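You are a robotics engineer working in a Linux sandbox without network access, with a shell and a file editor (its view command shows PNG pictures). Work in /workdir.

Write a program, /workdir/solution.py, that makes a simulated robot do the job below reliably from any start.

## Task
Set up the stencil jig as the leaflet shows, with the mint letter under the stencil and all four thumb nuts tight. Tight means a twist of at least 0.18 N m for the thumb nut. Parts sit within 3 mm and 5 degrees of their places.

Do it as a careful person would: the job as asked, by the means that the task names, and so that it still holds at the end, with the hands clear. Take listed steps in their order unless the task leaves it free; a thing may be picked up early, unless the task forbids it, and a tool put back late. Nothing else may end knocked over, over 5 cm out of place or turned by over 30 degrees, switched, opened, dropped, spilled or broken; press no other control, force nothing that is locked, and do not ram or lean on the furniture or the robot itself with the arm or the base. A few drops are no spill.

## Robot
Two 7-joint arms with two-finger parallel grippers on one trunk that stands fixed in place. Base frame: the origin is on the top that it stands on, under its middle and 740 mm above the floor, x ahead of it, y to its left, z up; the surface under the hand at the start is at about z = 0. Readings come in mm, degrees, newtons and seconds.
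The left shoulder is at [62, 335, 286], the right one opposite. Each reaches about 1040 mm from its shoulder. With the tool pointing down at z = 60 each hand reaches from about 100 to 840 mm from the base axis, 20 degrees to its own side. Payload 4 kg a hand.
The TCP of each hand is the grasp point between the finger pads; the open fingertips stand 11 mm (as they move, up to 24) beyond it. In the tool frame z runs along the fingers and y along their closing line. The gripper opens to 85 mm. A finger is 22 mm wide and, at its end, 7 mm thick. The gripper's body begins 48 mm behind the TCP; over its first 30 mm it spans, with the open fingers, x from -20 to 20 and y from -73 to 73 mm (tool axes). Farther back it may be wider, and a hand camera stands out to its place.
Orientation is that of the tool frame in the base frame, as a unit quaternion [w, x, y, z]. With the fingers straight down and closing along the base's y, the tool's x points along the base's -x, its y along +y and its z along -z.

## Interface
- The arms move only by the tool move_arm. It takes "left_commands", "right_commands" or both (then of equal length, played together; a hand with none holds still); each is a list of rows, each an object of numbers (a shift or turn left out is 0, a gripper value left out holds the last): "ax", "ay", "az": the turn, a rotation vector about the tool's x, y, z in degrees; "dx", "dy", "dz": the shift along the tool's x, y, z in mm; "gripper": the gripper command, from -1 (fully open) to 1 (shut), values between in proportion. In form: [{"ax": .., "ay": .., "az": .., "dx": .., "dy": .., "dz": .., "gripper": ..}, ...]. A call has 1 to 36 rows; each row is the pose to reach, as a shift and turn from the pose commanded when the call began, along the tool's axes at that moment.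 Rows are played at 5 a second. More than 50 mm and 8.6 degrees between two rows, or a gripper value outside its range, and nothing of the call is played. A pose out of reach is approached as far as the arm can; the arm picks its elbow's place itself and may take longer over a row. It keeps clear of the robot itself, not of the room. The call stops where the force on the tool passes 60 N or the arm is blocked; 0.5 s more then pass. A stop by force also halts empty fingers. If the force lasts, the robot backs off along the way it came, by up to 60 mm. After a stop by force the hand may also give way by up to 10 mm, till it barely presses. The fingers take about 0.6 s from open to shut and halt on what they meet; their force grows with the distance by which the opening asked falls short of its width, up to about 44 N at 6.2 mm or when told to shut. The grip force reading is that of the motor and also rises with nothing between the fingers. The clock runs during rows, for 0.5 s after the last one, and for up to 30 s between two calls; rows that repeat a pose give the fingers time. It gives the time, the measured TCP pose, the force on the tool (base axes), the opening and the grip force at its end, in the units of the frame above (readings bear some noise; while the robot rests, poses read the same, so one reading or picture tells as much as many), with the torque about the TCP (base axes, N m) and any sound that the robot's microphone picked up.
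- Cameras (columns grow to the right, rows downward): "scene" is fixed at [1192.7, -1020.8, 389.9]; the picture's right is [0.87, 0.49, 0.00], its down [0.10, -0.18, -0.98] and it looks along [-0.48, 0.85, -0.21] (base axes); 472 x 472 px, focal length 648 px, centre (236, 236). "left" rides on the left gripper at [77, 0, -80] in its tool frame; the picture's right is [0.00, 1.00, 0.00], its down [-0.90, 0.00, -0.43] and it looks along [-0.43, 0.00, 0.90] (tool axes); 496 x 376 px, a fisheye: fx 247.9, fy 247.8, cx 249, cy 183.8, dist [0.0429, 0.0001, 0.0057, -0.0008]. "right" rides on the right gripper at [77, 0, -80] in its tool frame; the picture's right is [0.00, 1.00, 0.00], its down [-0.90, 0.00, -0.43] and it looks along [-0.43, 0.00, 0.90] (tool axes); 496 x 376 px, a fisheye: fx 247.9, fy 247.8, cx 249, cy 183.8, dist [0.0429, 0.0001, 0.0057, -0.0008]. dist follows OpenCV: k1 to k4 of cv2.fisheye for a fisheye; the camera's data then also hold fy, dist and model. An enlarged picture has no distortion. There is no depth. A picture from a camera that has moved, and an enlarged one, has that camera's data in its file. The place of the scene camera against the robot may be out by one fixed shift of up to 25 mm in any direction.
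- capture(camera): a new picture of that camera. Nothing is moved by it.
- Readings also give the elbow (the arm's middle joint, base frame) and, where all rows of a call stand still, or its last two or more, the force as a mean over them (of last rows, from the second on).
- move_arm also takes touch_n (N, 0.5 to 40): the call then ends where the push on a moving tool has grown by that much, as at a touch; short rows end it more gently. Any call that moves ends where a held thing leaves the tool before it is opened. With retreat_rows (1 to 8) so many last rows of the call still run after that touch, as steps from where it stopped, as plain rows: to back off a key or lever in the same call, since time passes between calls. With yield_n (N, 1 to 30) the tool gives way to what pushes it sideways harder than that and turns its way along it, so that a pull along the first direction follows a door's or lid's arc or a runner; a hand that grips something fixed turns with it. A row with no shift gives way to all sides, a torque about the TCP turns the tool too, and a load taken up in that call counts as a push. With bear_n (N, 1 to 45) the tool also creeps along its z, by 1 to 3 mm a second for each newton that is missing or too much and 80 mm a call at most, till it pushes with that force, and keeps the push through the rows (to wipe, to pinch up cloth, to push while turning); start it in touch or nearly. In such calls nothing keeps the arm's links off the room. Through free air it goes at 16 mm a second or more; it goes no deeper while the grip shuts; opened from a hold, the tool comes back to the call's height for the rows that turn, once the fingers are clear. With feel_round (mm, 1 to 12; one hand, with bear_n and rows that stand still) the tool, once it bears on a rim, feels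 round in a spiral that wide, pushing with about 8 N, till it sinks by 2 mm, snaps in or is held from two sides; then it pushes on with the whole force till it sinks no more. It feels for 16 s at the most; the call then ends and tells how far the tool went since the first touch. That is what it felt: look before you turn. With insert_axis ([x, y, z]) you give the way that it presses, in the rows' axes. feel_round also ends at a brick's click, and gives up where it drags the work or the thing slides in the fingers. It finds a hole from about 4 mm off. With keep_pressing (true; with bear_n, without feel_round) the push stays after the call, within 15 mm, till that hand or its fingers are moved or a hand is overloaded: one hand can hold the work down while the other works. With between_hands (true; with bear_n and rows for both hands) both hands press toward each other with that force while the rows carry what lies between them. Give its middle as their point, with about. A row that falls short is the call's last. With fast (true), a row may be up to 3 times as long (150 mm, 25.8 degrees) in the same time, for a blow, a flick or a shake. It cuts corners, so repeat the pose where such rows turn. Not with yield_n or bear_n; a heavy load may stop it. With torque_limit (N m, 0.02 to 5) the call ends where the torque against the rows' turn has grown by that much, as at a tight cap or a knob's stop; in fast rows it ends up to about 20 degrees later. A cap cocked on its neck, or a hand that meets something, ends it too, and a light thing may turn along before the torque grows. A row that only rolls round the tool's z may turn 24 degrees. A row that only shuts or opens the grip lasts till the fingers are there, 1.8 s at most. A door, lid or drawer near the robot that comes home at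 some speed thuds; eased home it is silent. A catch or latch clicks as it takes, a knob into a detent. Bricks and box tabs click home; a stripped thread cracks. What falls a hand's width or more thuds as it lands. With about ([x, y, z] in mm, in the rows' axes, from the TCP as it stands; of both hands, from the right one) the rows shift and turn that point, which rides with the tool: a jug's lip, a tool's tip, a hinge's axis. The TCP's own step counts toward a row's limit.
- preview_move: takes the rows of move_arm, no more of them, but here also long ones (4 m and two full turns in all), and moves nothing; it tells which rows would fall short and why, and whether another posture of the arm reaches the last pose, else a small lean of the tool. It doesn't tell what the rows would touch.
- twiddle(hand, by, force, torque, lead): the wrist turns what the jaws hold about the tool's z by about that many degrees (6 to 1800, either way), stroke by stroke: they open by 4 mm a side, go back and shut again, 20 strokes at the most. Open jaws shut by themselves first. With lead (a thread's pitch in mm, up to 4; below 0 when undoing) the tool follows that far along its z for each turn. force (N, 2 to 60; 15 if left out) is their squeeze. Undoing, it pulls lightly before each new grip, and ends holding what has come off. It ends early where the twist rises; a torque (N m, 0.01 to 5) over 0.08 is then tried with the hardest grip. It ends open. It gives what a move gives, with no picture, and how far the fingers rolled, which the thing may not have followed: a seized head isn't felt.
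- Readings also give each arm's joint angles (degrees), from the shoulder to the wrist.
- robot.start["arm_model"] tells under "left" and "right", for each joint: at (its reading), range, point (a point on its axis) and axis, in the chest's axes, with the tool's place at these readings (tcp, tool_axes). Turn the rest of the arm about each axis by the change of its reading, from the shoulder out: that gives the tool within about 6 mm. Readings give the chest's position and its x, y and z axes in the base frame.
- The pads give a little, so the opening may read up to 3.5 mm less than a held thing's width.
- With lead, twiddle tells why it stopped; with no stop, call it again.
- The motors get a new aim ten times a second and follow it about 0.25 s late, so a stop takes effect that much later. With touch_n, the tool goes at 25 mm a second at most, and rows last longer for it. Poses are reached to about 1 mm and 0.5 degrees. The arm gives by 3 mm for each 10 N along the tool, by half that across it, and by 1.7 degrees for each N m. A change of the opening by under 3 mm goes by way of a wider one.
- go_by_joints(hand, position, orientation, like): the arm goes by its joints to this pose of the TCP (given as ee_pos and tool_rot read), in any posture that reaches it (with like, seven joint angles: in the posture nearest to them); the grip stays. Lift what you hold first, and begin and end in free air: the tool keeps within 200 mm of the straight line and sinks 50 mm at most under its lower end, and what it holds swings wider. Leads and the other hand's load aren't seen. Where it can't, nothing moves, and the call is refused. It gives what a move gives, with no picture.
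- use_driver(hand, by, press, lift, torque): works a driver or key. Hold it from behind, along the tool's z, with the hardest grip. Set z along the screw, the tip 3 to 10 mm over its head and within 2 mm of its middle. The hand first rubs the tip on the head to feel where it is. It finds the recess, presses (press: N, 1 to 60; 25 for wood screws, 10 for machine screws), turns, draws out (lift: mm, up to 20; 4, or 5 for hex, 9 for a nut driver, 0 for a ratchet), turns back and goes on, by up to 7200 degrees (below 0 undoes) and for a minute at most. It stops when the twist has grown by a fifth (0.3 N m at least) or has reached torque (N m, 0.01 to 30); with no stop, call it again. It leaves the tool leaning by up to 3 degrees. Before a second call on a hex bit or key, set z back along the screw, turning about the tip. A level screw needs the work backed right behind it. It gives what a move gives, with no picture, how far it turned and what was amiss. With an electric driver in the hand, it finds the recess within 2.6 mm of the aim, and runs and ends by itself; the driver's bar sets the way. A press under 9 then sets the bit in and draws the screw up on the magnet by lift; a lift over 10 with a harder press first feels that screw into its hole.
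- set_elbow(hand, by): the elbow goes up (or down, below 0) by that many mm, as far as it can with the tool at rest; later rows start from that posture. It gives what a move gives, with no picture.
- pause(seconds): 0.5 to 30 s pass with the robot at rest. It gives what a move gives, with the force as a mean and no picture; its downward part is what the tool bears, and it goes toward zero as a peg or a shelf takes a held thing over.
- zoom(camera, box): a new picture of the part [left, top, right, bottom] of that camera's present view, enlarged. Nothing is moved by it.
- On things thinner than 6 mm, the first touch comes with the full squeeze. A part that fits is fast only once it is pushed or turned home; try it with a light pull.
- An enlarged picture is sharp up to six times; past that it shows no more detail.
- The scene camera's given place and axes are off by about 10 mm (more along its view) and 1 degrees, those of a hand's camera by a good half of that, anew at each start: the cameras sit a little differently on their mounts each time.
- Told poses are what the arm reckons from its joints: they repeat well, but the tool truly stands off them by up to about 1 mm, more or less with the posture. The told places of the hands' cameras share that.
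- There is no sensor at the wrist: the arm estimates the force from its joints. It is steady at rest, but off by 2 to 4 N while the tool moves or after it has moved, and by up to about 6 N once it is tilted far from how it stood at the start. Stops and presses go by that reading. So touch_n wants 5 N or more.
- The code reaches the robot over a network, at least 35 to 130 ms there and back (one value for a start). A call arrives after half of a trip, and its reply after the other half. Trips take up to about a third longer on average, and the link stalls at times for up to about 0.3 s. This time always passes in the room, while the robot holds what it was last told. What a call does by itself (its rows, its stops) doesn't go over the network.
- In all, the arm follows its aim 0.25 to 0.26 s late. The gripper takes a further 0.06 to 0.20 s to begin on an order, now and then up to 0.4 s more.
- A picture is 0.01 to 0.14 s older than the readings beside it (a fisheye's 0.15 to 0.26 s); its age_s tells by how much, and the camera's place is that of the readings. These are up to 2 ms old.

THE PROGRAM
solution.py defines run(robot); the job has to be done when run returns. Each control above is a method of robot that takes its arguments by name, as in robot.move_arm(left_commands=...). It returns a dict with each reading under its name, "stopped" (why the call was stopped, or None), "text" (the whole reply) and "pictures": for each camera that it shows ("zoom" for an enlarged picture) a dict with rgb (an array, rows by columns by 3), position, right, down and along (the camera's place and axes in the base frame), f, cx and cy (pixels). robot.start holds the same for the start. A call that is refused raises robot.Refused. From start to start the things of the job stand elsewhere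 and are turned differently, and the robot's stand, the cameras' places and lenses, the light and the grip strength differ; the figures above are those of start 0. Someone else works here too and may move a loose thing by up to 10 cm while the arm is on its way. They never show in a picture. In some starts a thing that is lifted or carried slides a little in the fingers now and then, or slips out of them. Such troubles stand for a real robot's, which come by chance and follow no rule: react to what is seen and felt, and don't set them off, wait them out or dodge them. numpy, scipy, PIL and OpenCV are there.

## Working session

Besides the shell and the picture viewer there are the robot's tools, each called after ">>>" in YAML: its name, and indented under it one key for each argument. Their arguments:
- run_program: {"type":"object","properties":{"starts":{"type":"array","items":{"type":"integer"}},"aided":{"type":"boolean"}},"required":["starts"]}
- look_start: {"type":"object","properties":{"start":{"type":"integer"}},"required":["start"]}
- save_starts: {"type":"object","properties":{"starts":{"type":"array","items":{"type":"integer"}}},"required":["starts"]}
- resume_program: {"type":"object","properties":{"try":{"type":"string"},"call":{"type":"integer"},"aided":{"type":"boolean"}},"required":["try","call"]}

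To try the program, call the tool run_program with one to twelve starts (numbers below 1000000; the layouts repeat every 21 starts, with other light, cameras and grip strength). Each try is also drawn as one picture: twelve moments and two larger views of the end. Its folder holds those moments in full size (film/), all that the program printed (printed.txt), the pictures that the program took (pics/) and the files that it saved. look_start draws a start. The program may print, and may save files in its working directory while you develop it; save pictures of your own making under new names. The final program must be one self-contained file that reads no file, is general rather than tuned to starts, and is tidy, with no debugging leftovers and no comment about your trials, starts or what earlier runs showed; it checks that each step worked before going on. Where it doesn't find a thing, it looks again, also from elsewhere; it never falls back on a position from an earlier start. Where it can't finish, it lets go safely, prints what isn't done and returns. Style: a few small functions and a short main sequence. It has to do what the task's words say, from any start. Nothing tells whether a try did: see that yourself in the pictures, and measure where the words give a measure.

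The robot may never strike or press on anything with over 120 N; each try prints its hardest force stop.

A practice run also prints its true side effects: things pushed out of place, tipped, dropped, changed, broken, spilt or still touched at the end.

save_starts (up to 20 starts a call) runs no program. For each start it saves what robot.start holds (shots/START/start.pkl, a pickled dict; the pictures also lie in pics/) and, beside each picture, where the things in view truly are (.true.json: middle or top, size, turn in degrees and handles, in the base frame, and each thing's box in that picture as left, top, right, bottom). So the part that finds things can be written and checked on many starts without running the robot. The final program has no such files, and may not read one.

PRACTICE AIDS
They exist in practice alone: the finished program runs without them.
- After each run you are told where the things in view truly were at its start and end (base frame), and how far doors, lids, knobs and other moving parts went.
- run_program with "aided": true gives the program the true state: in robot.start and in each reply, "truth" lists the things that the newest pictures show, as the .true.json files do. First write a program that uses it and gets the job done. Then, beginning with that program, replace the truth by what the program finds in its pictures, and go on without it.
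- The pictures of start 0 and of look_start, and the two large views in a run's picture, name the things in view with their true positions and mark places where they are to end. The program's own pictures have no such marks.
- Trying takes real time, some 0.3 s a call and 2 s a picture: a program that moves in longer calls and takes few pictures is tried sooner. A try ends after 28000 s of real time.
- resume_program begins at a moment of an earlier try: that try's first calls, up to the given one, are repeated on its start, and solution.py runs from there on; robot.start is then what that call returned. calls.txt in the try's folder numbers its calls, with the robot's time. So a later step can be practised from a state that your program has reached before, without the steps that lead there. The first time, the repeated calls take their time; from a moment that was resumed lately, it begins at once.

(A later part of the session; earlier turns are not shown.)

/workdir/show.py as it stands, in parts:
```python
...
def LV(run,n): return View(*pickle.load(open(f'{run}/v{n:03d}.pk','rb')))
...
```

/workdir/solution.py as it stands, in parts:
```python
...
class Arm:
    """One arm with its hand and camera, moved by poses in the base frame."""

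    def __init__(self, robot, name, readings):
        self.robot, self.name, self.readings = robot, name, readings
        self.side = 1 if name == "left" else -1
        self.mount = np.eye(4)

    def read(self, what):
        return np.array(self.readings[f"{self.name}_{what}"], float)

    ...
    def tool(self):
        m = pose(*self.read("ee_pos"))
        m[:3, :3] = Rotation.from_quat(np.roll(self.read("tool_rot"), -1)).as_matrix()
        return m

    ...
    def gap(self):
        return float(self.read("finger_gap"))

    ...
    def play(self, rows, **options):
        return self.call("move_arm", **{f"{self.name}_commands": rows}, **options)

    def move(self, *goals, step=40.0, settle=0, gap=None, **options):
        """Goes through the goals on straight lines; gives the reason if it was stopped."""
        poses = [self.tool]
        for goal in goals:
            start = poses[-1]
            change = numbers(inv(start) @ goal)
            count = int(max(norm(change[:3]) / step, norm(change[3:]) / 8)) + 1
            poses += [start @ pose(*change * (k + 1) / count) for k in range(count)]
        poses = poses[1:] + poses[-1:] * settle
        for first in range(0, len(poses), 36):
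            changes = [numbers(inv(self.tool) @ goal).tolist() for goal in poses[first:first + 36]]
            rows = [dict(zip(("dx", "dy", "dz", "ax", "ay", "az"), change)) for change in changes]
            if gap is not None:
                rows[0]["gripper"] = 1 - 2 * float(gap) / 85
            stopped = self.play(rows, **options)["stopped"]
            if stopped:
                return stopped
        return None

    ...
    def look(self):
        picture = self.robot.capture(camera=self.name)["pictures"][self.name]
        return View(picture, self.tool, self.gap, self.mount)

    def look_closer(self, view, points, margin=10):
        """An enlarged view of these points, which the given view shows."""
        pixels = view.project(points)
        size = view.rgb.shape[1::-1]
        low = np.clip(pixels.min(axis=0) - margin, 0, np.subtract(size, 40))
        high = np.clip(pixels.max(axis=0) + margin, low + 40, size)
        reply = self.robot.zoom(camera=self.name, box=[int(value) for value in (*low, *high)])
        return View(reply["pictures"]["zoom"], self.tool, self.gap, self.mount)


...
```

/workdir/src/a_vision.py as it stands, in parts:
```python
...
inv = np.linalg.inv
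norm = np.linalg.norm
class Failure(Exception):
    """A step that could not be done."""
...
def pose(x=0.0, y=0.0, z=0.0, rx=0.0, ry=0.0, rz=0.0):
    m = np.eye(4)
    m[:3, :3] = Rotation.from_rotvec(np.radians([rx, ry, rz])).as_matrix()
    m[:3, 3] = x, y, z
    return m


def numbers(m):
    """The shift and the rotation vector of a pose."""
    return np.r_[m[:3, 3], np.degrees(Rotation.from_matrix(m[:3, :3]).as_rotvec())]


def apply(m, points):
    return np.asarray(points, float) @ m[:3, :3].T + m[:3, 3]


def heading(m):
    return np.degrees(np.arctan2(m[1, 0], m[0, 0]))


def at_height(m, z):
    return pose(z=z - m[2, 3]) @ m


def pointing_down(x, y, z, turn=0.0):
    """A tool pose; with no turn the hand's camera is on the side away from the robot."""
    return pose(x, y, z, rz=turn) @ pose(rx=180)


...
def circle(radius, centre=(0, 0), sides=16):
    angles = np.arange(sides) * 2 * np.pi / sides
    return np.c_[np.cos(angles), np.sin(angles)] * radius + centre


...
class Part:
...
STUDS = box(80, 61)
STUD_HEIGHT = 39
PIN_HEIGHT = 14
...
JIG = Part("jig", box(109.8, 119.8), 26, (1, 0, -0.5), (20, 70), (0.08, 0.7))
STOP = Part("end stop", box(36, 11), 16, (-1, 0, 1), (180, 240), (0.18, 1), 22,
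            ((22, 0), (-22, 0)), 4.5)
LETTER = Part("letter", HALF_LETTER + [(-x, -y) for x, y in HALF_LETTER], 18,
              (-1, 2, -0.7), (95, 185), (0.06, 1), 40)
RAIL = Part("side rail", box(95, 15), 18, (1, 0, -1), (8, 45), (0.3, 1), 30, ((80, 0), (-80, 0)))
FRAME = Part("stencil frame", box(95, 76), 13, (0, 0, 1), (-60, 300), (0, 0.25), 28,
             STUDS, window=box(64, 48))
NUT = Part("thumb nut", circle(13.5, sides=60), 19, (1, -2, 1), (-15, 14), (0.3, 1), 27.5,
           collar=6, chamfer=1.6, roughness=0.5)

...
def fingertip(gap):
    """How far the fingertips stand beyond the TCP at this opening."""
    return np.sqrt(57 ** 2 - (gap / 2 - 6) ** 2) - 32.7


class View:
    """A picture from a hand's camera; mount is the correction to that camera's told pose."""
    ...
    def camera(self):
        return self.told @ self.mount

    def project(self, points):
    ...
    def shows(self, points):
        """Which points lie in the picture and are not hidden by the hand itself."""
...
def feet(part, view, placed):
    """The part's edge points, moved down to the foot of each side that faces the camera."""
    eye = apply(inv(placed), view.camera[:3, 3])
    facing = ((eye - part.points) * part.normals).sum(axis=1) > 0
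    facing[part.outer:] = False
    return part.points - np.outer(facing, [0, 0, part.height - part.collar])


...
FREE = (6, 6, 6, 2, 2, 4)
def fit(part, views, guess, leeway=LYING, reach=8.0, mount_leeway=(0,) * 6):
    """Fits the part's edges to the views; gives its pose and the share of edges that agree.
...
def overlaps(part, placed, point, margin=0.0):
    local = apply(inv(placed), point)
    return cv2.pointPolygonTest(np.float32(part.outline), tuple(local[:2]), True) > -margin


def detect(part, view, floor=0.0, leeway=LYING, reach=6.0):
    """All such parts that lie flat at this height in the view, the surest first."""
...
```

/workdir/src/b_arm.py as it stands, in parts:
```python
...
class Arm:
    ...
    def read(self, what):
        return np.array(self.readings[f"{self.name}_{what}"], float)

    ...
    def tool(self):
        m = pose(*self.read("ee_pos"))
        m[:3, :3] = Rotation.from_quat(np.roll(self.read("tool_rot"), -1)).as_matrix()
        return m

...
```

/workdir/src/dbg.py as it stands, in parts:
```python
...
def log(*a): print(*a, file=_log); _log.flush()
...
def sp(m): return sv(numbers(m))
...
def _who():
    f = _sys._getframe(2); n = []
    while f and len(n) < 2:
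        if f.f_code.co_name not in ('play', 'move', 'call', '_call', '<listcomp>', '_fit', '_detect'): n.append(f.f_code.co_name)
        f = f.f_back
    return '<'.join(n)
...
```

```bash
cd /workdir && python3 - <<'E'
s=open('src/a_vision.py').read()
s=s.replace('''NUT = Part("thumb nut", circle(13.5, sides=60), 19, (1, -2, 1), (-15, 14), (0.3, 1), 27.5,
           collar=6, chamfer=1.6, roughness=0.5)''','''NUT = Part("thumb nut", circle(13.6, sides=60), 19, (1, -2, 1), (-15, 14), (0.3, 1), 27.5,
           collar=6, chamfer=2, roughness=0.6)''')
s=s.replace("[0, 0, part.height - part.collar]","[0, 0, part.height - part.collar - part.chamfer]")
open('src/a_vision.py','w').write(s)
E
cat > t4.py <<'E'
from show import *
run='runs/006_start1';ims=[]
bv=a_vision.best_values
def b(*a):
    global A
    r=bv(*a);A=r[1];return r
a_vision.best_values=b
for n in (159,161,164,165,168,169,174,175):
    V=[LV(run,n)]
    g=pose(605.3,-105.5,19) if n<166 else V[0].tool@pose(rx=180)@pose(-.6,0,-7.7)
    q,s=fit(NUT,V,g,(6,1,4,1,5,1),10)
    sh=V[0].shows(apply(q,NUT.points));o=np.full(120,' ');
    if sh.sum()==len(A):o[sh]=np.where(A,'#','.')
    print('  ',n,numbers(pose(rx=180)@inv(V[0].tool)@q),round(s,2),''.join(o[:60]),'|',''.join(o[60:]))
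E
export OMP_NUM_THREADS=1 OPENBLAS_NUM_THREADS=1; python3 t4.py
```

```text
   159 [  0.89   1.06 -99.63   0.25  -0.99  -0.  ] 0.84 ############################################################ | ##.#.............#########################.....#############
   161 [  1.    -0.6  -31.49  -0.1   -0.58   0.46] 0.82 ##############################################......##..#..# | ############.#....#..####################..#..##############
   164 [-0.4   0.37 -7.93  0.21  0.29  0.11] 0.87 ..##########....########################.#.##########....... | ##################################################.#########
   165 [-0.28  0.26 -7.78  0.31 -0.07  0.11] 0.84 ..#############...##.####################..#....#####....... | ############################################################
   168 [-1.11  0.4  -7.81  0.12 -0.13  0.  ] 0.88 ..############..##########################.##########....... | ########..##################################################
   169 [-0.88  0.32 -7.45  0.21 -0.35  0.  ] 0.79 ...#.########......#.#####.###############.....######....... | #########.##################################################
   174 [-0.75 -0.05 -7.6   0.11 -0.47  0.  ] 0.88 ..##########....##########################.##########....... | ############################################################
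   175 [-0.83 -0.12 -7.6   0.24 -0.33  0.  ] 0.82 .....##########...########################.#....#####....... | ################################################.###########
```

```bash
cd /workdir && cat > src/b_arm.py <<'E'


# ---------------------------------------------------------------- an arm

class Arm:
    """One arm with its hand and camera, moved by poses in the base frame."""

    def __init__(self, robot, name, readings):
        self.robot, self.name, self.readings = robot, name, readings
        self.side = 1 if name == "left" else -1
        self.aim = self.tool      # the commanded pose, from which rows count
        self.mount = np.eye(4)
        self.jig = None           # where this arm reckons the jig to be

    def read(self, what):
        return np.array(self.readings[f"{self.name}_{what}"], float)

    @property
    def tool(self):
        m = pose(*self.read("ee_pos"))
        m[:3, :3] = Rotation.from_quat(np.roll(self.read("tool_rot"), -1)).as_matrix()
        return m

    @property
    def gap(self):
        return float(self.read("finger_gap"))

    def call(self, control, **arguments):
        reply = getattr(self.robot, control)(**arguments)
        self.readings.update(reply)
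        miss = numbers(inv(self.aim) @ self.tool)
        self.aim = self.aim @ pose(*np.where(abs(miss) > 1.5, miss, miss / 4))
        return reply

    def play(self, rows, **options):
        return self.call("move_arm", **{f"{self.name}_commands": rows}, **options)

    def move(self, *goals, step=40.0, settle=0, gap=None, **options):
        """Goes through the goals on straight lines; gives the reason if it was stopped."""
        poses = [self.aim]
        for goal in goals:
            start = poses[-1]
            change = numbers(inv(start) @ goal)
            count = int(max(norm(change[:3]) / step, norm(change[3:]) / 8)) + 1
            poses += [start @ pose(*change * (k + 1) / count) for k in range(count)]
        poses = poses[1:] + poses[-1:] * settle
        while poses:
            batch, poses = poses[:36], poses[36:]
            changes = [numbers(inv(self.aim) @ goal).tolist() for goal in batch]
            rows = [dict(zip(("dx", "dy", "dz", "ax", "ay", "az"), change)) for change in changes]
            if gap is not None:
                rows[0]["gripper"] = 1 - 2 * float(gap) / 85
            self.aim = batch[-1]
            stopped = self.play(rows, **options)["stopped"]
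            if stopped:
                return stopped
        return None

    def set_gap(self, gap):
        self.play([{"gripper": 1 - 2 * float(gap) / 85}])

    def look(self):
        picture = self.robot.capture(camera=self.name)["pictures"][self.name]
        return View(picture, self.tool, self.gap, self.mount)

    def look_closer(self, view, points, margin=20):
        """An enlarged view of these points, which the given view shows."""
        pixels = view.project(points)
        size = view.rgb.shape[1::-1]
        low = np.clip(pixels.min(axis=0) - margin, 0, np.subtract(size, 40))
        high = np.clip(pixels.max(axis=0) + margin, low + 40, size)
        reply = self.robot.zoom(camera=self.name, box=[int(value) for value in (*low, *high)])
        return View(reply["pictures"]["zoom"], self.tool, self.gap, self.mount)
E
cat > src/c_job.py <<'E'


# ---------------------------------------------------------------- getting about

LANE = 430        # x from which on a hand passes the leaflet safely
MOUNT_LEEWAY = (10, 10, 10, 1, 1, 1)
IN_HAND = (5, 1.5, 3, 1, 4, 1.5)


def go(arm, *goals, **options):
    stopped = arm.move(*goals, **options)
    if stopped:
        raise Failure(f"the {arm.name} arm was stopped: {stopped}")


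def travel(arm, goal, lowest=130, **options):
    """Goes up, across along the lane, and down to the goal."""
    height = max(arm.aim[2, 3], goal[2, 3], lowest)
    path = [at_height(arm.aim, height), at_height(goal, height)]
    if abs(goal[1, 3] - arm.aim[1, 3]) > 50:
        path[1:1] = [pose(x=LANE - end[0, 3]) @ end for end in path if end[0, 3] < LANE]
    go(arm, *path, goal, settle=1, **options)


def get_ready(arm):
    """Brings the arm out to its side, elbow up and camera away from the leaflet."""
    go(arm, at_height(arm.aim, 380))
    arm.call("go_by_joints", hand=arm.name, position=[LANE, arm.side * 380, 380],
             orientation=[0, 1, 0, 0], like=[0, 10, 0, 80, 0, 90, 0])
    arm.aim = pointing_down(LANE, arm.side * 380, 380)


def park(arm):
    if arm.side * arm.aim[1, 3] < 440 or arm.aim[2, 3] < 280:
        travel(arm, pointing_down(480, arm.side * 460, 290))


def calibrate(arm):
    """Finds the jig and, from several views of it, the true mount of the hand's camera."""
    travel(arm, pointing_down(500, arm.side * 60, 290))
    views = [arm.look()]
    found = [jig for jig in detect(JIG, views[0], 0, FREE, 12) if jig[0, 3] > 330]
    jig = pose(*found[0][:2, 3], JIG.height, rz=heading(found[0]))
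    jig, _ = fit(JIG, views, jig, reach=15, mount_leeway=MOUNT_LEEWAY)
    for y, z, turn in ((-90, 195, 0), (0, 135, -85), (0, 115, 0), (0, 135, 85)):
        go(arm, jig @ pointing_down(0, y * arm.side, z, turn * arm.side), settle=1)
        views.append(arm.look())
    for reach in (15, 3):
        jig, support = fit(JIG, views, jig, reach=reach, mount_leeway=MOUNT_LEEWAY)
    if support < 0.7:
        raise Failure(f"the {arm.name} camera's views of the jig don't agree")
    arm.jig, arm.mount = jig, views[0].mount


# ---------------------------------------------------------------- handling a part

def facing(arm, placed):
    """Of the two equal poses of a part, the one that turns the camera to the arm's own side."""
    return placed if -50 < arm.side * heading(placed) <= 130 else placed @ pose(rz=180)


def grip_on(arm, part):
    """The tool's pose in the part's frame, with the fingertips 3 mm over its foot."""
    x, y = {RAIL: (-10, 0), FRAME: (0, 62 * arm.side)}.get(part, (0, 0))
    return pointing_down(x, y, 3 - part.height + fingertip(part.width))


def search(arms, part):
    for arm in arms:
        view = arm.look()
        found = [placed for placed in detect(part, view)
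                 if not overlaps(JIG, arm.jig, placed[:3, 3])
                 and norm(placed[:2, 3] - view.camera[:2, 3]) < 450]
        if found:
            return found[0]
        if arm is arms[0]:
            travel(arm, arm.jig @ pointing_down(40, 0, 265))
            view = arm.look()
            found = [placed for placed in detect(part, view)
                     if not overlaps(JIG, arm.jig, placed[:3, 3])]
            if found:
                return found[0]
    raise Failure(f"no {part.name} found")


def pick(arm, part, placed):
    """Takes the part; gives its pose in the tool frame."""
    grip = grip_on(arm, part)
    travel(arm, pose(z=100) @ facing(arm, placed) @ grip, gap=part.width + 13)
    for height, reach in ((25, 12), (0, 4)):
        placed, support = fit(part, [arm.look()], facing(arm, placed), reach=reach)
        if support < 0.7:
            raise Failure(f"the {part.name} is no longer where it was")
        if height:
            go(arm, pose(z=height) @ placed @ grip, step=25, settle=1)
    arm.move(placed @ grip, touch_n=8)
    if arm.tool[2, 3] > (placed @ grip)[2, 3] + 3:
        raise Failure(f"the fingers don't get round the {part.name}")
    arm.set_gap(0)
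    if abs(arm.gap - part.width) > 4:
        raise Failure(f"the grip missed the {part.name}")
    return inv(arm.tool) @ placed


def inspect(arm, part, expected, leeway, reach):
    """Measures the part, and the jig along with it, in the hand's present view."""
    view = arm.look()
    points = apply(expected, part.points)
    x, y, _ = apply(inv(arm.tool), points).T
    views = [view, arm.look_closer(view, points[(x > -45) & (abs(y) < 50)])]
    placed, support = fit(part, views, expected, leeway, reach)
    jig, jig_support = fit(JIG, views, arm.jig, (1, 1, 0, 0, 0, 0.3), 3)
    if support < 0.7 or jig_support < 0.4:
        raise Failure(f"the {part.name} or the jig is not where it should be")
    return placed, jig


def misfit(part, placed, goal):
    """The largest sideways miss of the part's holes, or else of its corners."""
    points = np.pad(np.array(part.holes or part.outline), ((0, 0), (0, 1)))
    points = points - [0, 0, part.height]
    return norm((apply(placed, points) - apply(goal, points))[:, :2], axis=1).max()


def line_up(arm, part, held, spot):
    """Brings the held part to this spot over the jig; gives its pose in the tool frame."""
    jig = arm.jig
    for tolerance in np.arange(0.5, 1.4, 0.12):
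        goal = jig @ spot @ inv(held)
        go(arm, pose(z=5) @ goal, goal, step=15, settle=1)
        placed, jig = inspect(arm, part, arm.tool @ held, IN_HAND, 10)
        held = inv(arm.tool) @ placed
        log('  misfit', round(misfit(part, placed, jig @ spot), 2), 'held', sp(pose(rx=180) @ held))
        if misfit(part, placed, jig @ spot) < tolerance:
            return held
    raise Failure(f"the {part.name} doesn't line up")


def lower(arm, part, held, place):
    """Lowers the part till it rests; gives how far it then is above its place."""
    def above():
        return (inv(arm.jig @ place) @ arm.tool @ held)[2, 3]
    arm.move(pose(z=-above() - 2) @ arm.aim, step=3, touch_n=10)
    return above()


def put(arm, part, held, place):
    place = facing(arm, place)
    obstacle = {STOP: PIN_HEIGHT, LETTER: STOP.height}.get(part, STUD_HEIGHT)
    over = arm.jig @ at_height(place, STUD_HEIGHT + 20 + part.height) @ inv(held)
    travel(arm, over, lowest=0, step=25)
    for _ in range(3):
        held = line_up(arm, part, held, at_height(place, obstacle + 4 + part.height))
        if lower(arm, part, held, place) < 2.5:
            break
    else:
        raise Failure(f"the {part.name} doesn't go down into its place")
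    arm.set_gap(part.width + 9)
    go(arm, pose(z=45) @ arm.aim, step=20, settle=1)
    placed, jig = inspect(arm, part, arm.jig @ place, (2, 2, 2, 1, 1, 1), 4)
    log('  RESULT', part.name, sp(inv(jig @ place) @ placed), misfit(part, placed, jig @ place))


STEPS = ([(STOP, pose(x, 0, 16, rz=90)) for x in (72, -72)] + [(LETTER, pose(z=18))]
         + [(RAIL, pose(0, y, 18)) for y in (-61, 61)] + [(FRAME, pose(z=31))]
         + [(NUT, pose(x, y, 50)) for x, y in STUDS])


def fetch(arms, part):
    placed = search(arms, part)
    if (placed[1, 3] - arms[0].jig[1, 3]) * arms[0].side < -60:
        park(arms[0])
        arms.reverse()
    return pick(arms[0], part, placed)
E
cat > src/x2.py <<'E'

def run(robot):
    readings = dict(robot.start)
    arms = [Arm(robot, name, readings) for name in ("left", "right")]
    for arm in arms:
        get_ready(arm)
    calibrate(arms[1]); park(arms[1]); calibrate(arms[0])
    for a in arms: log(a.name, 'CAL', numbers(a.mount).tolist(), numbers(a.jig).tolist())
    for part, place in STEPS[:6]:
        held = fetch(arms, part)
        put(arms[0], part, held, place)
    held = fetch(arms, NUT)
    log('HELD', arms[0].name, numbers(held).tolist())
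E
python3 - <<'E'
s=open('/workdir/src/dbg.py').read()
s=s.replace("('play', 'move',","('play', 'go', 'move',")
open('/workdir/src/dbg.py','w').write(s)
E
cat src/a_vision.py src/b_arm.py src/c_job.py src/dbg.py src/x2.py > solution.py
```

```text
(no output)
```

>>> run_program:
  starts: [1]

```text
start 1: the program ran to its end; ended at 239 s after 178 calls; force stops 0; side effects: st nut0 is still touched; picture: runs/008_start1/film.png
truly, at the start (base frame, mm): stencil jig middle [460.0, 70.0, 33.0], turned 90.0 degrees; side rail middle [422.0, 244.0, 9.0], turned 82.0 degrees; end stop middle [528.0, 450.0, 8.0], turned 105.0 degrees; side rail middle [452.0, 330.0, 9.0], turned 85.0 degrees; end stop middle [295.0, 381.0, 8.0], turned 73.0 degrees; small serif letter middle [438.0, -351.0, 9.0], turned 96.0 degrees; stencil frame middle [473.0, -157.0, 7.0], turned 89.0 degrees; thumb nut middle [621.0, -18.0, 10.0], turned 76.0 degrees; thumb nut middle [605.0, -106.0, 10.0], turned 113.0 degrees; thumb nut middle [654.0, 212.0, 10.0], turned 94.0 degrees; thumb nut middle [613.0, 143.0, 10.0], turned 74.0 degrees; leaflet middle [182.0, -16.0, 133.0], turned 95.0 degrees
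truly, at the end (base frame, mm): stencil jig middle [460.0, 70.0, 33.0], turned 90.0 degrees; side rail middle [459.0, 8.0, 35.0], turned 90.0 degrees; end stop middle [532.0, 71.0, 34.0], turned 90.0 degrees; side rail middle [460.0, 131.0, 35.0], turned 90.0 degrees; end stop middle [388.0, 70.0, 34.0], turned 90.0 degrees; small serif letter middle [461.0, 70.0, 35.0], turned 90.0 degrees; stencil frame middle [460.0, 70.0, 51.0], turned 90.0 degrees; thumb nut middle [621.0, -17.0, 10.0], turned 75.0 degrees; thumb nut middle [605.0, -106.0, 10.0], turned 113.0 degrees; thumb nut middle [654.0, 212.0, 10.0], turned 94.0 degrees; thumb nut middle [613.0, 143.0, 10.0], turned 74.0 degrees; leaflet middle [182.0, -16.0, 133.0], turned 95.0 degrees
```

```bash
cd /workdir && grep -E "misfit|RESULT|CAL|HELD|lower|fit jig inspect" runs/008_start1/log.txt | cut -c1-330; tail -3 runs/008_start1/calls.txt
```

```text
left CAL [2.0344814647133678, 3.8240615726994425, 1.2921966151749225, 0.27871064531001205, 0.10517135655653528, -0.4248324622101128] [460.3045332527543, 70.28585876778756, 26.0, 0.0, 0.0, 0.2798355657974788]
right CAL [-1.6536173155576734, 1.3608063844549605, -4.413175181809372, -0.1076071318120709, 0.5912775632528185, 0.6220657871870091] [460.24788294657753, 70.11548255315702, 26.0, 0.0, 0.0, 0.07467182954056166]
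    fit jig inspect<line_up [37, 38] [461 70.03 26 0 0 0.23] d [0.69 -0.26 0 0 0 -0.05] 1.0
  misfit 0.79 held [0.29 -1.26 -10.64 0.04 -0.19 0.18]
    fit jig inspect<line_up [40, 41] [461.29 70.3 26 0 0 0.19] d [0.99 0 0 0 0 -0.09] 1.0
  misfit 0.3 held [0.6 -1.19 -10.77 0.08 -0.22 0.13]
#42 t77.9 l lower<put [532.4 70 53.4 -0.2 -0 90] F [0.1 1.4 3.7] T [-0.08 0.27 -0.03] gap 22.0 {'touch_n': 10} 
    fit jig inspect<put [45, 46] [461.01 70.19 26 0 0 0.25] d [0.71 -0.1 0 0 0 -0.03] 1.0
  RESULT end stop [0.11 -0.36 0.42 0.03 -0.32 -0.09] 0.43675770423388893
    fit jig inspect<line_up [58, 59] [460.87 70.37 26 0 0 0.22] d [0.57 0.08 0 0 0 -0.06] 1.0
  misfit 0.58 held [0.04 -0.79 -10.51 -0.02 -0.11 0.48]
    fit jig inspect<line_up [61, 62] [460.66 70.47 26 0 0 0.3] d [0.36 0.18 0 0 0 0.02] 0.98
  misfit 0.18 held [-0.09 -0.71 -10.3 -0.02 -0.21 0.46]
#63 t107.7 l lower<put [388.1 69.8 52.4 -0.1 -0.1 89.8] F [-0.1 -0.9 7.3] T [0.15 0.04 -0.04] gap 22.0 {'touch_n': 10} 
    fit jig inspect<put [66, 67] [461.02 70.36 26 0 0 0.25] d [0.72 0.07 0 0 0 -0.03] 0.99
  RESULT end stop [-0.03 -0.26 0.35 0.04 -0.18 0.01] 0.25492746707183
    fit jig inspect<line_up [80, 81] [460.11 70.36 26 0 0 0.12] d [-0.14 0.25 0 0 0 0.05] 0.79
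  misfit 0.69 held [-0.34 0.68 -7.85 -0.05 0.02 -0.11]
    fit jig inspect<line_up [83, 84] [460.02 70.42 26 0 0 0.11] d [-0.23 0.31 0 0 0 0.04] 0.79
  misfit 0.62 held [-0.63 0.89 -7.95 -0.05 0 -0.14]
    fit jig inspect<line_up [86, 87] [460.07 70.4 26 0 0 0.13] d [-0.17 0.28 0 0 0 0.06] 0.79
  misfit 0.3 held [-0.4 0.7 -8.16 -0.04 0 -0.12]
#88 t140.2 r lower<put [461.2 70.3 51.7 -0 0.1 0.3] F [3 -1.1 1.9] T [0.1 0.14 -0.2] gap 40.0 {'touch_n': 10} 
    fit jig inspect<put [91, 92] [460.15 70.46 26 0 0 0.08] d [-0.09 0.34 0 0 0 0.01] 0.99
  RESULT letter [0.62 0.41 -0.54 -0.13 -0.08 0.09] 0.8578185522480811
    fit jig inspect<line_up [105, 106] [460.21 70.06 26 0 0 0.24] d [-0.1 -0.22 0 0 0 -0.04] 0.86
  misfit 0.82 held [10.33 -0.06 -8.3 -0.07 0.39 0.31]
    fit jig inspect<line_up [108, 109] [460.04 70.3 26 0 0 0.25] d [-0.27 0.01 0 0 0 -0.03] 0.87
  misfit 1.15 held [10.29 0 -8.32 -0.1 0.41 0.31]
    fit jig inspect<line_up [111, 112] [460.35 70.12 26 0 0 0.23] d [0.04 -0.16 0 0 0 -0.05] 0.88
  misfit 0.82 held [10.79 -0.03 -8.17 -0.17 0.37 0.31]
    fit jig inspect<line_up [114, 115] [460.31 69.94 26 0 0 0.22] d [0 -0.34 0 0 0 -0.06] 0.86
  misfit 0.68 held [10.66 -0.04 -8.16 -0.24 0.37 0.32]
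#116 t172.3 l lower<put [449.7 8.6 52.6 0.1 -0.3 0] F [1.7 0.7 3.5] T [0.02 0.01 0.11] gap 30.0 {'touch_n': 10} 
    fit jig inspect<put [119, 120] [460.1 70.35 26 0 0 0.26] d [-0.21 0.07 0 0 0 -0.02] 0.96
  RESULT side rail [-0.8 -1.04 0 0.05 0.11 -0.11] 1.4460609451566058
    fit jig inspect<line_up [132, 133] [460.54 70.05 26 0 0 0.27] d [0.24 -0.24 0 0 0 -0.01] 0.88
  misfit 0.7 held [10.14 -0.52 -7.7 -0.03 0.07 0.04]
    fit jig inspect<line_up [135, 136] [460.33 70.03 26 0 0 0.24] d [0.03 -0.26 0 0 0 -0.04] 0.89
  misfit 1.12 held [10.05 -0.32 -7.77 -0.04 0.12 0.04]
    fit jig inspect<line_up [138, 139] [460.2 70.03 26 0 0 0.21] d [-0.1 -0.26 0 0 0 -0.07] 0.88
  misfit 0.77 held [9.76 -0.3 -8.15 -0.08 0.05 0.01]
    fit jig inspect<line_up [141, 142] [460.31 69.94 26 0 0 0.21] d [0 -0.35 0 0 0 -0.07] 0.87
  misfit 0.83 held [9.95 -0.39 -8.19 -0.11 0.07 0.01]
#143 t199.5 l lower<put [450.4 131.3 52.8 0.1 0 0.3] F [0.1 2.1 3.2] T [-0.2 -0.03 0.1] gap 30.0 {'touch_n': 10} 
    fit jig inspect<put [146, 147] [460.33 69.91 26 0 0 0.19] d [0.02 -0.38 0 0 0 -0.09] 0.96
  RESULT side rail [-0.39 -0.07 0.07 0.07 -0.23 0.2] 0.4602231846343358
    fit jig inspect<line_up [160, 161] [459.71 70.42 26 0 0 0.09] d [-0.54 0.31 0 0 0 0.01] 0.7
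  misfit 0.68 held [0.29 62.77 -13.12 -0.14 0.13 0.04]
    fit jig inspect<line_up [163, 164] [459.7 70.49 26 0 0 0.09] d [-0.55 0.37 0 0 0 0.01] 0.69
  misfit 0.58 held [0.24 62.89 -13 -0.04 0.13 0.03]
#165 t225.9 r lower<put [459.8 7.8 70.1 0 -0.2 0.1] F [-0.2 -1 3.4] T [-0.23 0.11 0.07] gap 28.0 {'touch_n': 10} 
    fit jig inspect<put [168, 169] [459.89 70.42 26 0 0 0.07] d [-0.36 0.31 0 0 0 -0] 0.95
  RESULT stencil frame [0.3 -0.14 -0.11 -0.18 -0.05 0.11] 0.5442348582590978
HELD right [0.009331777340889857, 0.011957276019810337, 7.699991485439448, 179.88540847917102, 0.0, 0.0]
176 235.9 s capture
177 237.5 s move_arm
178 238.6 s move_arm
```

View /workdir/runs/008_start1/film.png

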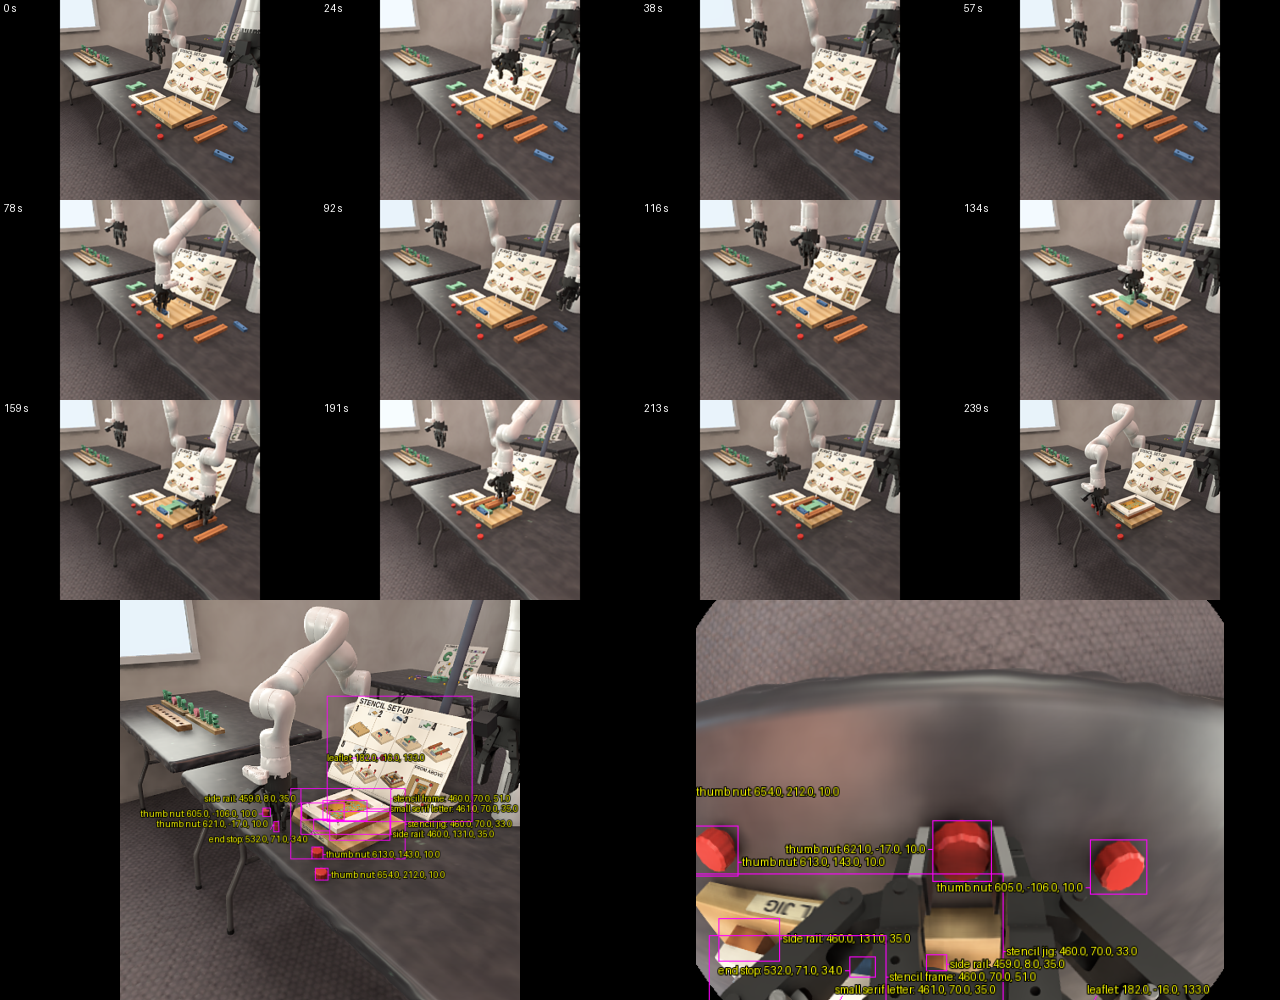

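```bash
cd /workdir && cat > src/x3h.py <<'E'

def setup(robot):
    readings = dict(robot.start)
    L, R = [Arm(robot, name, readings) for name in ("left", "right")]
    L.mount = pose(2.0345, 3.8241, 1.2922, 0.2787, 0.1052, -0.4248); L.jig = pose(460.3045, 70.2859, 26.0, 0.0, 0.0, 0.2798)
    R.mount = pose(-1.6536, 1.3608, -4.4132, -0.1076, 0.5913, 0.6221); R.jig = pose(460.2479, 70.1155, 26.0, 0.0, 0.0, 0.0747)
    return L, R
def snap(arm, p):
    v = arm.look(); arm.look_closer(v, apply(p, NUT.points), 30)
E
cat > src/x3.py <<'E'
def run(robot):
    L, R = setup(robot); arm = R
    held = pose(0, 0, 7.7, rx=180)
    place = pose(80, -61, 50)
    travel(arm, arm.jig @ pose(z=28) @ place @ inv(held), lowest=0, step=25)
    held = line_up(arm, NUT, held, at_height(place, 62))
    log('above', lower(arm, NUT, held, place))
    r = arm.call('pause', seconds=0.5); log(r['text'])
    snap(arm, arm.tool @ held)
    for i in range(8):
        r = arm.call('twiddle', hand=arm.name, by=360, force=15, torque=0.25, lead=1.0)
        if i in (0, 7): snap(arm, arm.tool @ held)
    log(r['text'])
    arm.move(pose(z=45) @ arm.aim)
    snap(arm, arm.jig @ place)
E
cat src/a_vision.py src/b_arm.py src/c_job.py src/dbg.py src/x3h.py src/x3.py > solution.py
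```

```text
(no output)
```

>>> resume_program:
  try: "008_start1"
  call: 178

```text
start 1: the program ran to its end; ended at 469 s after 26 calls; force stops 0; side effects: none; picture: runs/009_start1/film.png
truly, at the start (base frame, mm): stencil jig middle [460.0, 70.0, 33.0], turned 90.0 degrees; side rail middle [422.0, 244.0, 9.0], turned 82.0 degrees; end stop middle [528.0, 450.0, 8.0], turned 105.0 degrees; side rail middle [452.0, 330.0, 9.0], turned 85.0 degrees; end stop middle [295.0, 381.0, 8.0], turned 73.0 degrees; small serif letter middle [438.0, -351.0, 9.0], turned 96.0 degrees; stencil frame middle [473.0, -157.0, 7.0], turned 89.0 degrees; thumb nut middle [621.0, -18.0, 10.0], turned 76.0 degrees; thumb nut middle [605.0, -106.0, 10.0], turned 113.0 degrees; thumb nut middle [654.0, 212.0, 10.0], turned 94.0 degrees; thumb nut middle [613.0, 143.0, 10.0], turned 74.0 degrees; leaflet middle [182.0, -16.0, 133.0], turned 95.0 degrees
truly, at the end (base frame, mm): stencil jig middle [460.0, 70.0, 33.0], turned 90.0 degrees; side rail middle [460.0, 8.0, 35.0], turned 90.0 degrees; end stop middle [532.0, 70.0, 34.0], turned 90.0 degrees; side rail middle [460.0, 131.0, 35.0], turned 90.0 degrees; end stop middle [388.0, 70.0, 34.0], turned 90.0 degrees; small serif letter middle [461.0, 70.0, 35.0], turned 90.0 degrees; stencil frame middle [461.0, 70.0, 51.0], turned 90.0 degrees; thumb nut middle [540.0, 9.0, 66.0], turned 53.0 degrees; thumb nut middle [605.0, -106.0, 10.0], turned 113.0 degrees; thumb nut middle [654.0, 212.0, 10.0], turned 94.0 degrees; thumb nut middle [613.0, 143.0, 10.0], turned 74.0 degrees; leaflet middle [182.0, -16.0, 133.0], turned 95.0 degrees
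```

```bash
cd /workdir && cut -c1-400 runs/009_start1/log.txt; ls runs/009_start1
```

```text
#1 t241.2 r travel<run [540.2 9.4 111.9 -0.2 0.2 0] F [2.1 -1.5 -2.2] T [0.32 0.18 -0.17] gap 27.2  
#2 t242.3 r line_up<run [540.1 9.5 95.2 -0.2 0.2 0] F [1.3 -1 -3.1] T [0.26 0.02 0.11] gap 27.2  
    fit thumb nut inspect<line_up [3, 4] [540.89 10.39 88.51 0.29 -0.24 -0] d [0.81 0.92 1.02 0.51 -0.47 -0] 0.85
    fit jig inspect<line_up [3, 4] [459.5 70.25 26 0 0 0.07] d [-0.75 0.13 0 0 0 -0] 0.98
  misfit 1.82 held [0.81 0.92 -6.68 0.51 -0.47 0]
#5 t243.7 r line_up<run [538.5 9 95.1 -0.6 0.5 0] F [1.7 -0.1 -2.7] T [-0.06 -0.1 -0.06] gap 27.2  
    fit thumb nut inspect<line_up [6, 7] [539.16 9.65 88.76 0.25 -0.04 0] d [-0.1 -0.2 0.36 0.31 -0.02 0] 0.85
    fit jig inspect<line_up [6, 7] [459.37 70.37 26 0 0 0.11] d [-0.88 0.26 0 0 0 0.04] 0.98
  misfit 0.4 held [0.71 0.71 -6.33 0.83 -0.49 0]
#8 t245.7 r lower<run [539.1 9.2 89.6 -0.6 0.5 0] F [2.1 1.1 -1.1] T [-0.3 0.1 -0.14] gap 26.8 {'touch_n': 10} ["stopped in row 5 (right hand): the force on the tool changed by as much as was asked; the commanded pose now lies on the row's line, as far along as the tool got"]
above 7.259054226429041
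#9 t246.8 r run<<module> [539.1 9.2 89.6 -0.6 0.5 0] F [2 1 -0.9] T [-0.3 0.01 -0.09] gap 26.8 {'seconds': 0.5} 
t: 246.8
left_ee_pos: [481.1, 460.2, 288.9]
left_tool_rot: [0.002, 1.0, 0.0, 0.0]
left_wrist_force: [1.8, 1.6, -0.9]
left_mean force: [1.63, 1.25, -0.43]
left_torque: [-0.15, 0.24, -0.01]
left_finger_gap: 39.2
left_grip_force: 0.0
left_joint angles: [5.6, 20.6, 33.0, 87.3, -11.6, 75.6, 28.6]
left_elbow: [211.0, 321.8, 678.9]
right_ee_pos: [539.1, 9.2, 89.6]
right_tool_rot: [0.005, 1.0, 0.0, -0.004]
right_wrist_force: [2.0, 1.0, -0.9]
right_mean force: [2.14, 1.21, -1.04]
right_torque: [-0.3, 0.01, -0.09]
right_finger_gap: 26.8
right_grip_force: 27.6
right_joint angles: [40.1, 49.5, 9.5, 71.4, -8.0, 60.3, -29.8]
right_elbow: [308.8, -128.1, 558.0]
chest position: [0.0, -0.2, 286.0]
chest axes: [[1.0, 0.0, 0.0], [0.0, 1.0, 0.0], [0.0, 0.0, 1.0]]
#12 t278.9 r run<<module> [540.4 9.1 88.1 -1.1 -0.1 -0] F [0.9 0 -1.2] T [0.08 -0.14 0.02] gap 41.2 {'by': 360, 'force': 15, 'torque': 0.25, 'lead': 1.0} ['fingers rolled: 360.0', 'strokes: 4']
#15 t312.2 r run<<module> [540 9.4 86.9 -0.9 0.3 -0.2] F [0.5 0.7 -0.2] T [0.01 -0.11 0.03] gap 41.2 {'by': 360, 'force': 15, 'torque': 0.25, 'lead': 1.0} ['fingers rolled: 360.0', 'strokes: 4']
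#16 t345.5 r run<<module> [539.5 9.9 86.7 -1 0.3 -0.5] F [2.2 -1.1 -0.2] T [0.31 0.18 -0.15] gap 41.2 {'by': 360, 'force': 15, 'torque': 0.25, 'lead': 1.0} ['fingers rolled: 360.0', 'strokes: 4']
#17 t379.4 r run<<module> [540.1 9.4 85.9 -1 0.5 -0.2] F [0.8 -1 -3.1] T [0.18 0.02 -0.24] gap 41.2 {'by': 360, 'force': 15, 'torque': 0.25, 'lead': 1.0} ['fingers rolled: 360.0', 'strokes: 4']
#18 t411.9 r run<<module> [540.3 9.3 84.6 -1.8 -0.6 -0.6] F [0.3 0.4 -1.5] T [-0.01 -0.18 0.11] gap 41.2 {'by': 360, 'force': 15, 'torque': 0.25, 'lead': 1.0} ['fingers rolled: 360.0', 'strokes: 4']
#19 t444.1 r run<<module> [540.2 9.5 83.4 -2.8 -0.5 -1] F [1 -1.8 -1] T [0.26 0.07 0.07] gap 41.2 {'by': 360, 'force': 15, 'torque': 0.25, 'lead': 1.0} ['fingers rolled: 360.0', 'strokes: 4']
#20 t456.0 r run<<module> [540.1 9.5 83.5 -2.2 -0.8 -20.2] F [0.6 0.8 -3] T [-0.11 -0.17 -0.05] gap 41.2 {'by': 360, 'force': 15, 'torque': 0.25, 'lead': 1.0} ['fingers rolled: 11.0', 'strokes: 2', 'stopped: the twist at the wrist rose to the torque asked for']
#21 t467.4 r run<<module> [540 9.4 83.4 -1.9 -0.8 -21.5] F [1.9 -1.5 -1] T [0.29 0 -0.28] gap 41.2 {'by': 360, 'force': 15, 'torque': 0.25, 'lead': 1.0} ['fingers rolled: 1.0', 'strokes: 2', 'stopped: the twist at the wrist rose to the torque asked for']
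t: 467.4
left_ee_pos: [481.1, 460.2, 288.9]
left_tool_rot: [0.002, 1.0, 0.001, 0.0]
left_wrist_force: [1.1, -0.9, 0.0]
left_mean force: [1.39, -0.9, 0.25]
left_torque: [0.23, 0.07, -0.1]
left_finger_gap: 39.2
left_grip_force: 0.0
left_joint angles: [5.4, 20.6, 32.8, 87.3, -11.5, 75.6, 28.5]
left_elbow: [211.0, 321.8, 678.9]
right_ee_pos: [540.0, 9.4, 83.4]
right_tool_rot: [0.015, 0.982, -0.186, 0.01]
right_wrist_force: [1.9, -1.5, -1.0]
right_mean force: [1.69, -1.68, -0.96]
right_torque: [0.29, 0.0, -0.28]
right_finger_gap: 41.2
right_grip_force: 0.1
right_joint angles: [40.0, 50.0, 7.5, 71.6, -4.4, 59.2, -54.2]
right_elbow: [311.1, -126.9, 556.0]
chest position: [0.0, -0.2, 286.0]
chest axes: [[1.0, 0.0, 0.0], [0.0, 1.0, 0.0], [0.0, 0.0, 1.0]]
fingers rolled: 1.0
strokes: 2
stopped: the twist at the wrist rose to the torque asked for
#24 t468.4 r run<<module> [539.4 9.4 128.2 -1.8 -0.8 -21.5] F [1.3 -1 -1.8] T [0.1 -0.24 -0.06] gap 41.2  
calls.txt
film
film.png
fits.pk
log.txt
pics
printed.txt
solution.py
v003.pk
v004.pk
v006.pk
v007.pk
v010.pk
v011.pk
v013.pk
v014.pk
v022.pk
v023.pk
v025.pk
v026.pk
```

```bash
cd /workdir && tail -8 runs/009_start1/calls.txt && cat > src/x3.py <<'E'
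def run(robot):
    L, R = setup(robot); arm = R
    def tr():
        r = robot.capture(camera='right'); log([t for t in r['truth'] if 'nut' in t['name'] and t['centre'][2] > 30])
    tr()
    for tq in (0.25, 0.3, 0.4, 0.5, 0.7, 1.0, 1.5):
        arm.move(pointing_down(540, 9.4, 83.5))
        r = arm.call('twiddle', hand=arm.name, by=180, force=15, torque=tq, lead=1.0); tr()
E
cat src/a_vision.py src/b_arm.py src/c_job.py src/dbg.py src/x3h.py src/x3.py > solution.py
```

```text
197 444.1 s twiddle
198 456.0 s twiddle
199 467.4 s twiddle
200 467.4 s capture
201 467.5 s zoom
202 468.4 s move_arm
203 468.5 s capture
204 468.5 s zoom
```

>>> resume_program:
  try: "009_start1"
  call: 198
  aided: true

```text
start 1: the program ran to its end; ended at 591 s after 22 calls; force stops 0; side effects: none; picture: runs/010_start1/film.png
truly, at the start (base frame, mm): stencil jig middle [460.0, 70.0, 33.0], turned 90.0 degrees; side rail middle [422.0, 244.0, 9.0], turned 82.0 degrees; end stop middle [528.0, 450.0, 8.0], turned 105.0 degrees; side rail middle [452.0, 330.0, 9.0], turned 85.0 degrees; end stop middle [295.0, 381.0, 8.0], turned 73.0 degrees; small serif letter middle [438.0, -351.0, 9.0], turned 96.0 degrees; stencil frame middle [473.0, -157.0, 7.0], turned 89.0 degrees; thumb nut middle [621.0, -18.0, 10.0], turned 76.0 degrees; thumb nut middle [605.0, -106.0, 10.0], turned 113.0 degrees; thumb nut middle [654.0, 212.0, 10.0], turned 94.0 degrees; thumb nut middle [613.0, 143.0, 10.0], turned 74.0 degrees; leaflet middle [182.0, -16.0, 133.0], turned 95.0 degrees
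truly, at the end (base frame, mm): stencil jig middle [459.0, 68.0, 33.0], turned 89.0 degrees; side rail middle [457.0, 6.0, 35.0], turned 89.0 degrees; end stop middle [532.0, 67.0, 34.0], turned 89.0 degrees; side rail middle [461.0, 129.0, 35.0], turned 89.0 degrees; small serif letter middle [460.0, 68.0, 35.0], turned 89.0 degrees; stencil frame middle [460.0, 68.0, 50.0], turned 89.0 degrees; thumb nut middle [538.0, 6.0, 66.0], turned 32.0 degrees; thumb nut middle [605.0, -106.0, 10.0], turned 113.0 degrees; thumb nut middle [654.0, 212.0, 10.0], turned 94.0 degrees; thumb nut middle [613.0, 143.0, 10.0], turned 74.0 degrees; leaflet middle [182.0, -16.0, 133.0], turned 95.0 degrees
```

```bash
cd /workdir && cut -c1-400 runs/010_start1/log.txt
```

```text
[{'name': 'thumb nut', 'centre': [540.0, 9.0, 66.0], 'size': [28.0, 28.0, 19.0], 'yaw': 54.0, 'tilt': 0, 'foot_top_z': [57.0, 76.0]}]
#1 t457.2 r run<<module> [540 9 83.2 -0.3 0 -0.2] F [2.2 -0.2 -0.9] T [0.11 0.14 -0.06] gap 41.2  
#2 t468.5 r run<<module> [539.8 9 83 -0.2 -0.1 -0.3] F [1.2 -0.9 -1] T [0.32 -0.18 -0.27] gap 42.4 {'by': 180, 'force': 15, 'torque': 0.25, 'lead': 1.0} ['fingers rolled: 0.0', 'strokes: 2', 'stopped: the twist at the wrist rose to the torque asked for']
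[{'name': 'thumb nut', 'centre': [540.0, 9.0, 66.0], 'size': [28.0, 28.0, 19.0], 'yaw': 46.0, 'tilt': 0, 'foot_top_z': [57.0, 76.0]}]
#3 t469.3 r run<<module> [539.8 9 83 -0.2 -0.1 -0.3] F [1.2 -1.1 -1] T [0.36 -0.17 -0.3] gap 42.4  
#4 t480.7 r run<<module> [539.5 9 83 -0.1 0 -2.4] F [1.5 0.3 -2.6] T [-0.01 0.1 -0.12] gap 41.2 {'by': 180, 'force': 15, 'torque': 0.3, 'lead': 1.0} ['fingers rolled: 1.0', 'strokes: 2', 'stopped: the twist at the wrist rose to the torque asked for']
[{'name': 'thumb nut', 'centre': [540.0, 9.0, 66.0], 'size': [28.0, 28.0, 19.0], 'yaw': 42.0, 'tilt': 0, 'foot_top_z': [57.0, 76.0]}]
#5 t481.5 r run<<module> [539.6 9 83.1 -0.1 0 -0.2] F [1.6 0.4 -1.6] T [0.04 0.15 -0.08] gap 41.2  
#6 t492.8 r run<<module> [539.2 8.8 83.2 0 0.1 -6.1] F [0.3 0.7 -3.1] T [-0.07 -0.13 -0.13] gap 41.2 {'by': 180, 'force': 15, 'torque': 0.4, 'lead': 1.0} ['fingers rolled: 1.0', 'strokes: 2', 'stopped: the twist at the wrist rose to the torque asked for']
[{'name': 'thumb nut', 'centre': [540.0, 9.0, 66.0], 'size': [28.0, 28.0, 19.0], 'yaw': 39.0, 'tilt': 0, 'foot_top_z': [57.0, 76.0]}]
#7 t493.6 r run<<module> [539.1 8.8 83.4 0 0.1 -0.1] F [1.7 -0.6 -2.7] T [0.2 -0.27 -0.13] gap 41.2  
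#8 t529.4 r run<<module> [538.9 7.8 83.2 0.1 0.2 19.2] F [0.6 0.1 -0.4] T [0.03 0.03 -0.06] gap 41.2 {'by': 180, 'force': 15, 'torque': 0.5, 'lead': 1.0} ['fingers rolled: 159.0', 'strokes: 5', 'stopped: the twist at the wrist rose to the torque asked for']
[{'name': 'thumb nut', 'centre': [540.0, 9.0, 66.0], 'size': [28.0, 28.0, 19.0], 'yaw': 37.0, 'tilt': 0, 'foot_top_z': [57.0, 76.0]}]
#9 t530.6 r run<<module> [539.4 8.5 82.9 0.2 0.3 0.2] F [1.1 0.1 -0.5] T [-0.27 -0.14 -0.19] gap 41.2  
#10 t551.0 r run<<module> [542 8.5 83.4 0.2 0 0.2] F [0.4 0.4 -0.8] T [-0.08 -0.1 0.07] gap 42.0 {'by': 180, 'force': 15, 'torque': 0.7, 'lead': 1.0} ['fingers rolled: 180.0', 'strokes: 3']
[{'name': 'thumb nut', 'centre': [539.0, 7.0, 66.0], 'size': [28.0, 28.0, 19.0], 'yaw': 35.0, 'tilt': 0, 'foot_top_z': [57.0, 76.0]}]
#11 t551.8 r run<<module> [539.8 9 83.5 0.2 0 0.2] F [1.1 0.8 -0.7] T [-0.05 0.03 -0.07] gap 42.0  
#12 t570.7 r run<<module> [540.2 7.1 83.2 -0 0 0.5] F [2.6 -1.3 -1.6] T [0.14 0.25 -0.13] gap 42.0 {'by': 180, 'force': 15, 'torque': 1.0, 'lead': 1.0} ['fingers rolled: 180.0', 'strokes: 3']
[{'name': 'thumb nut', 'centre': [539.0, 6.0, 66.0], 'size': [28.0, 28.0, 19.0], 'yaw': 34.0, 'tilt': 0, 'foot_top_z': [57.0, 76.0]}]
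#13 t571.5 r run<<module> [540.4 9.6 83.1 -0 0 0.5] F [2.6 -1.5 -1.1] T [0.11 0.27 -0.14] gap 42.0  
#14 t590.6 r run<<module> [539.3 6.6 83.9 -0.3 0.1 0] F [0.7 -0.8 -0.1] T [0 -0.14 -0.01] gap 42.0 {'by': 180, 'force': 15, 'torque': 1.5, 'lead': 1.0} ['fingers rolled: 180.0', 'strokes: 3']
[{'name': 'thumb nut', 'centre': [538.0, 6.0, 66.0], 'size': [28.0, 28.0, 19.0], 'yaw': 32.0, 'tilt': 0, 'foot_top_z': [57.0, 76.0]}]
```

```bash
cd /workdir && cat > src/x3.py <<'E'
def run(robot):
    L, R = setup(robot); arm = R
    def tr():
        r = robot.capture(camera='right'); log('   nut', [(t['centre'], t['yaw']) for t in r['truth'] if 'nut' in t['name'] and t['centre'][2] > 30])
    tr()
    arm.move(pointing_down(540, 9.2, 83.5, 30), settle=1)
    for k in range(9):
        arm.set_gap(0); arm.call('pause', seconds=0.5)
        arm.move(arm.aim @ pose(rz=3), settle=1); a = arm.read('torque')[2]
        arm.call('pause', seconds=1.0); b = arm.read('torque')[2]
        arm.set_gap(36); c = arm.read('torque')[2]
        log('   TWIST', round(a - c, 2), round(b - c, 2)); tr()
E
cat src/a_vision.py src/b_arm.py src/c_job.py src/dbg.py src/x3h.py src/x3.py > solution.py
```

```text
(no output)
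```

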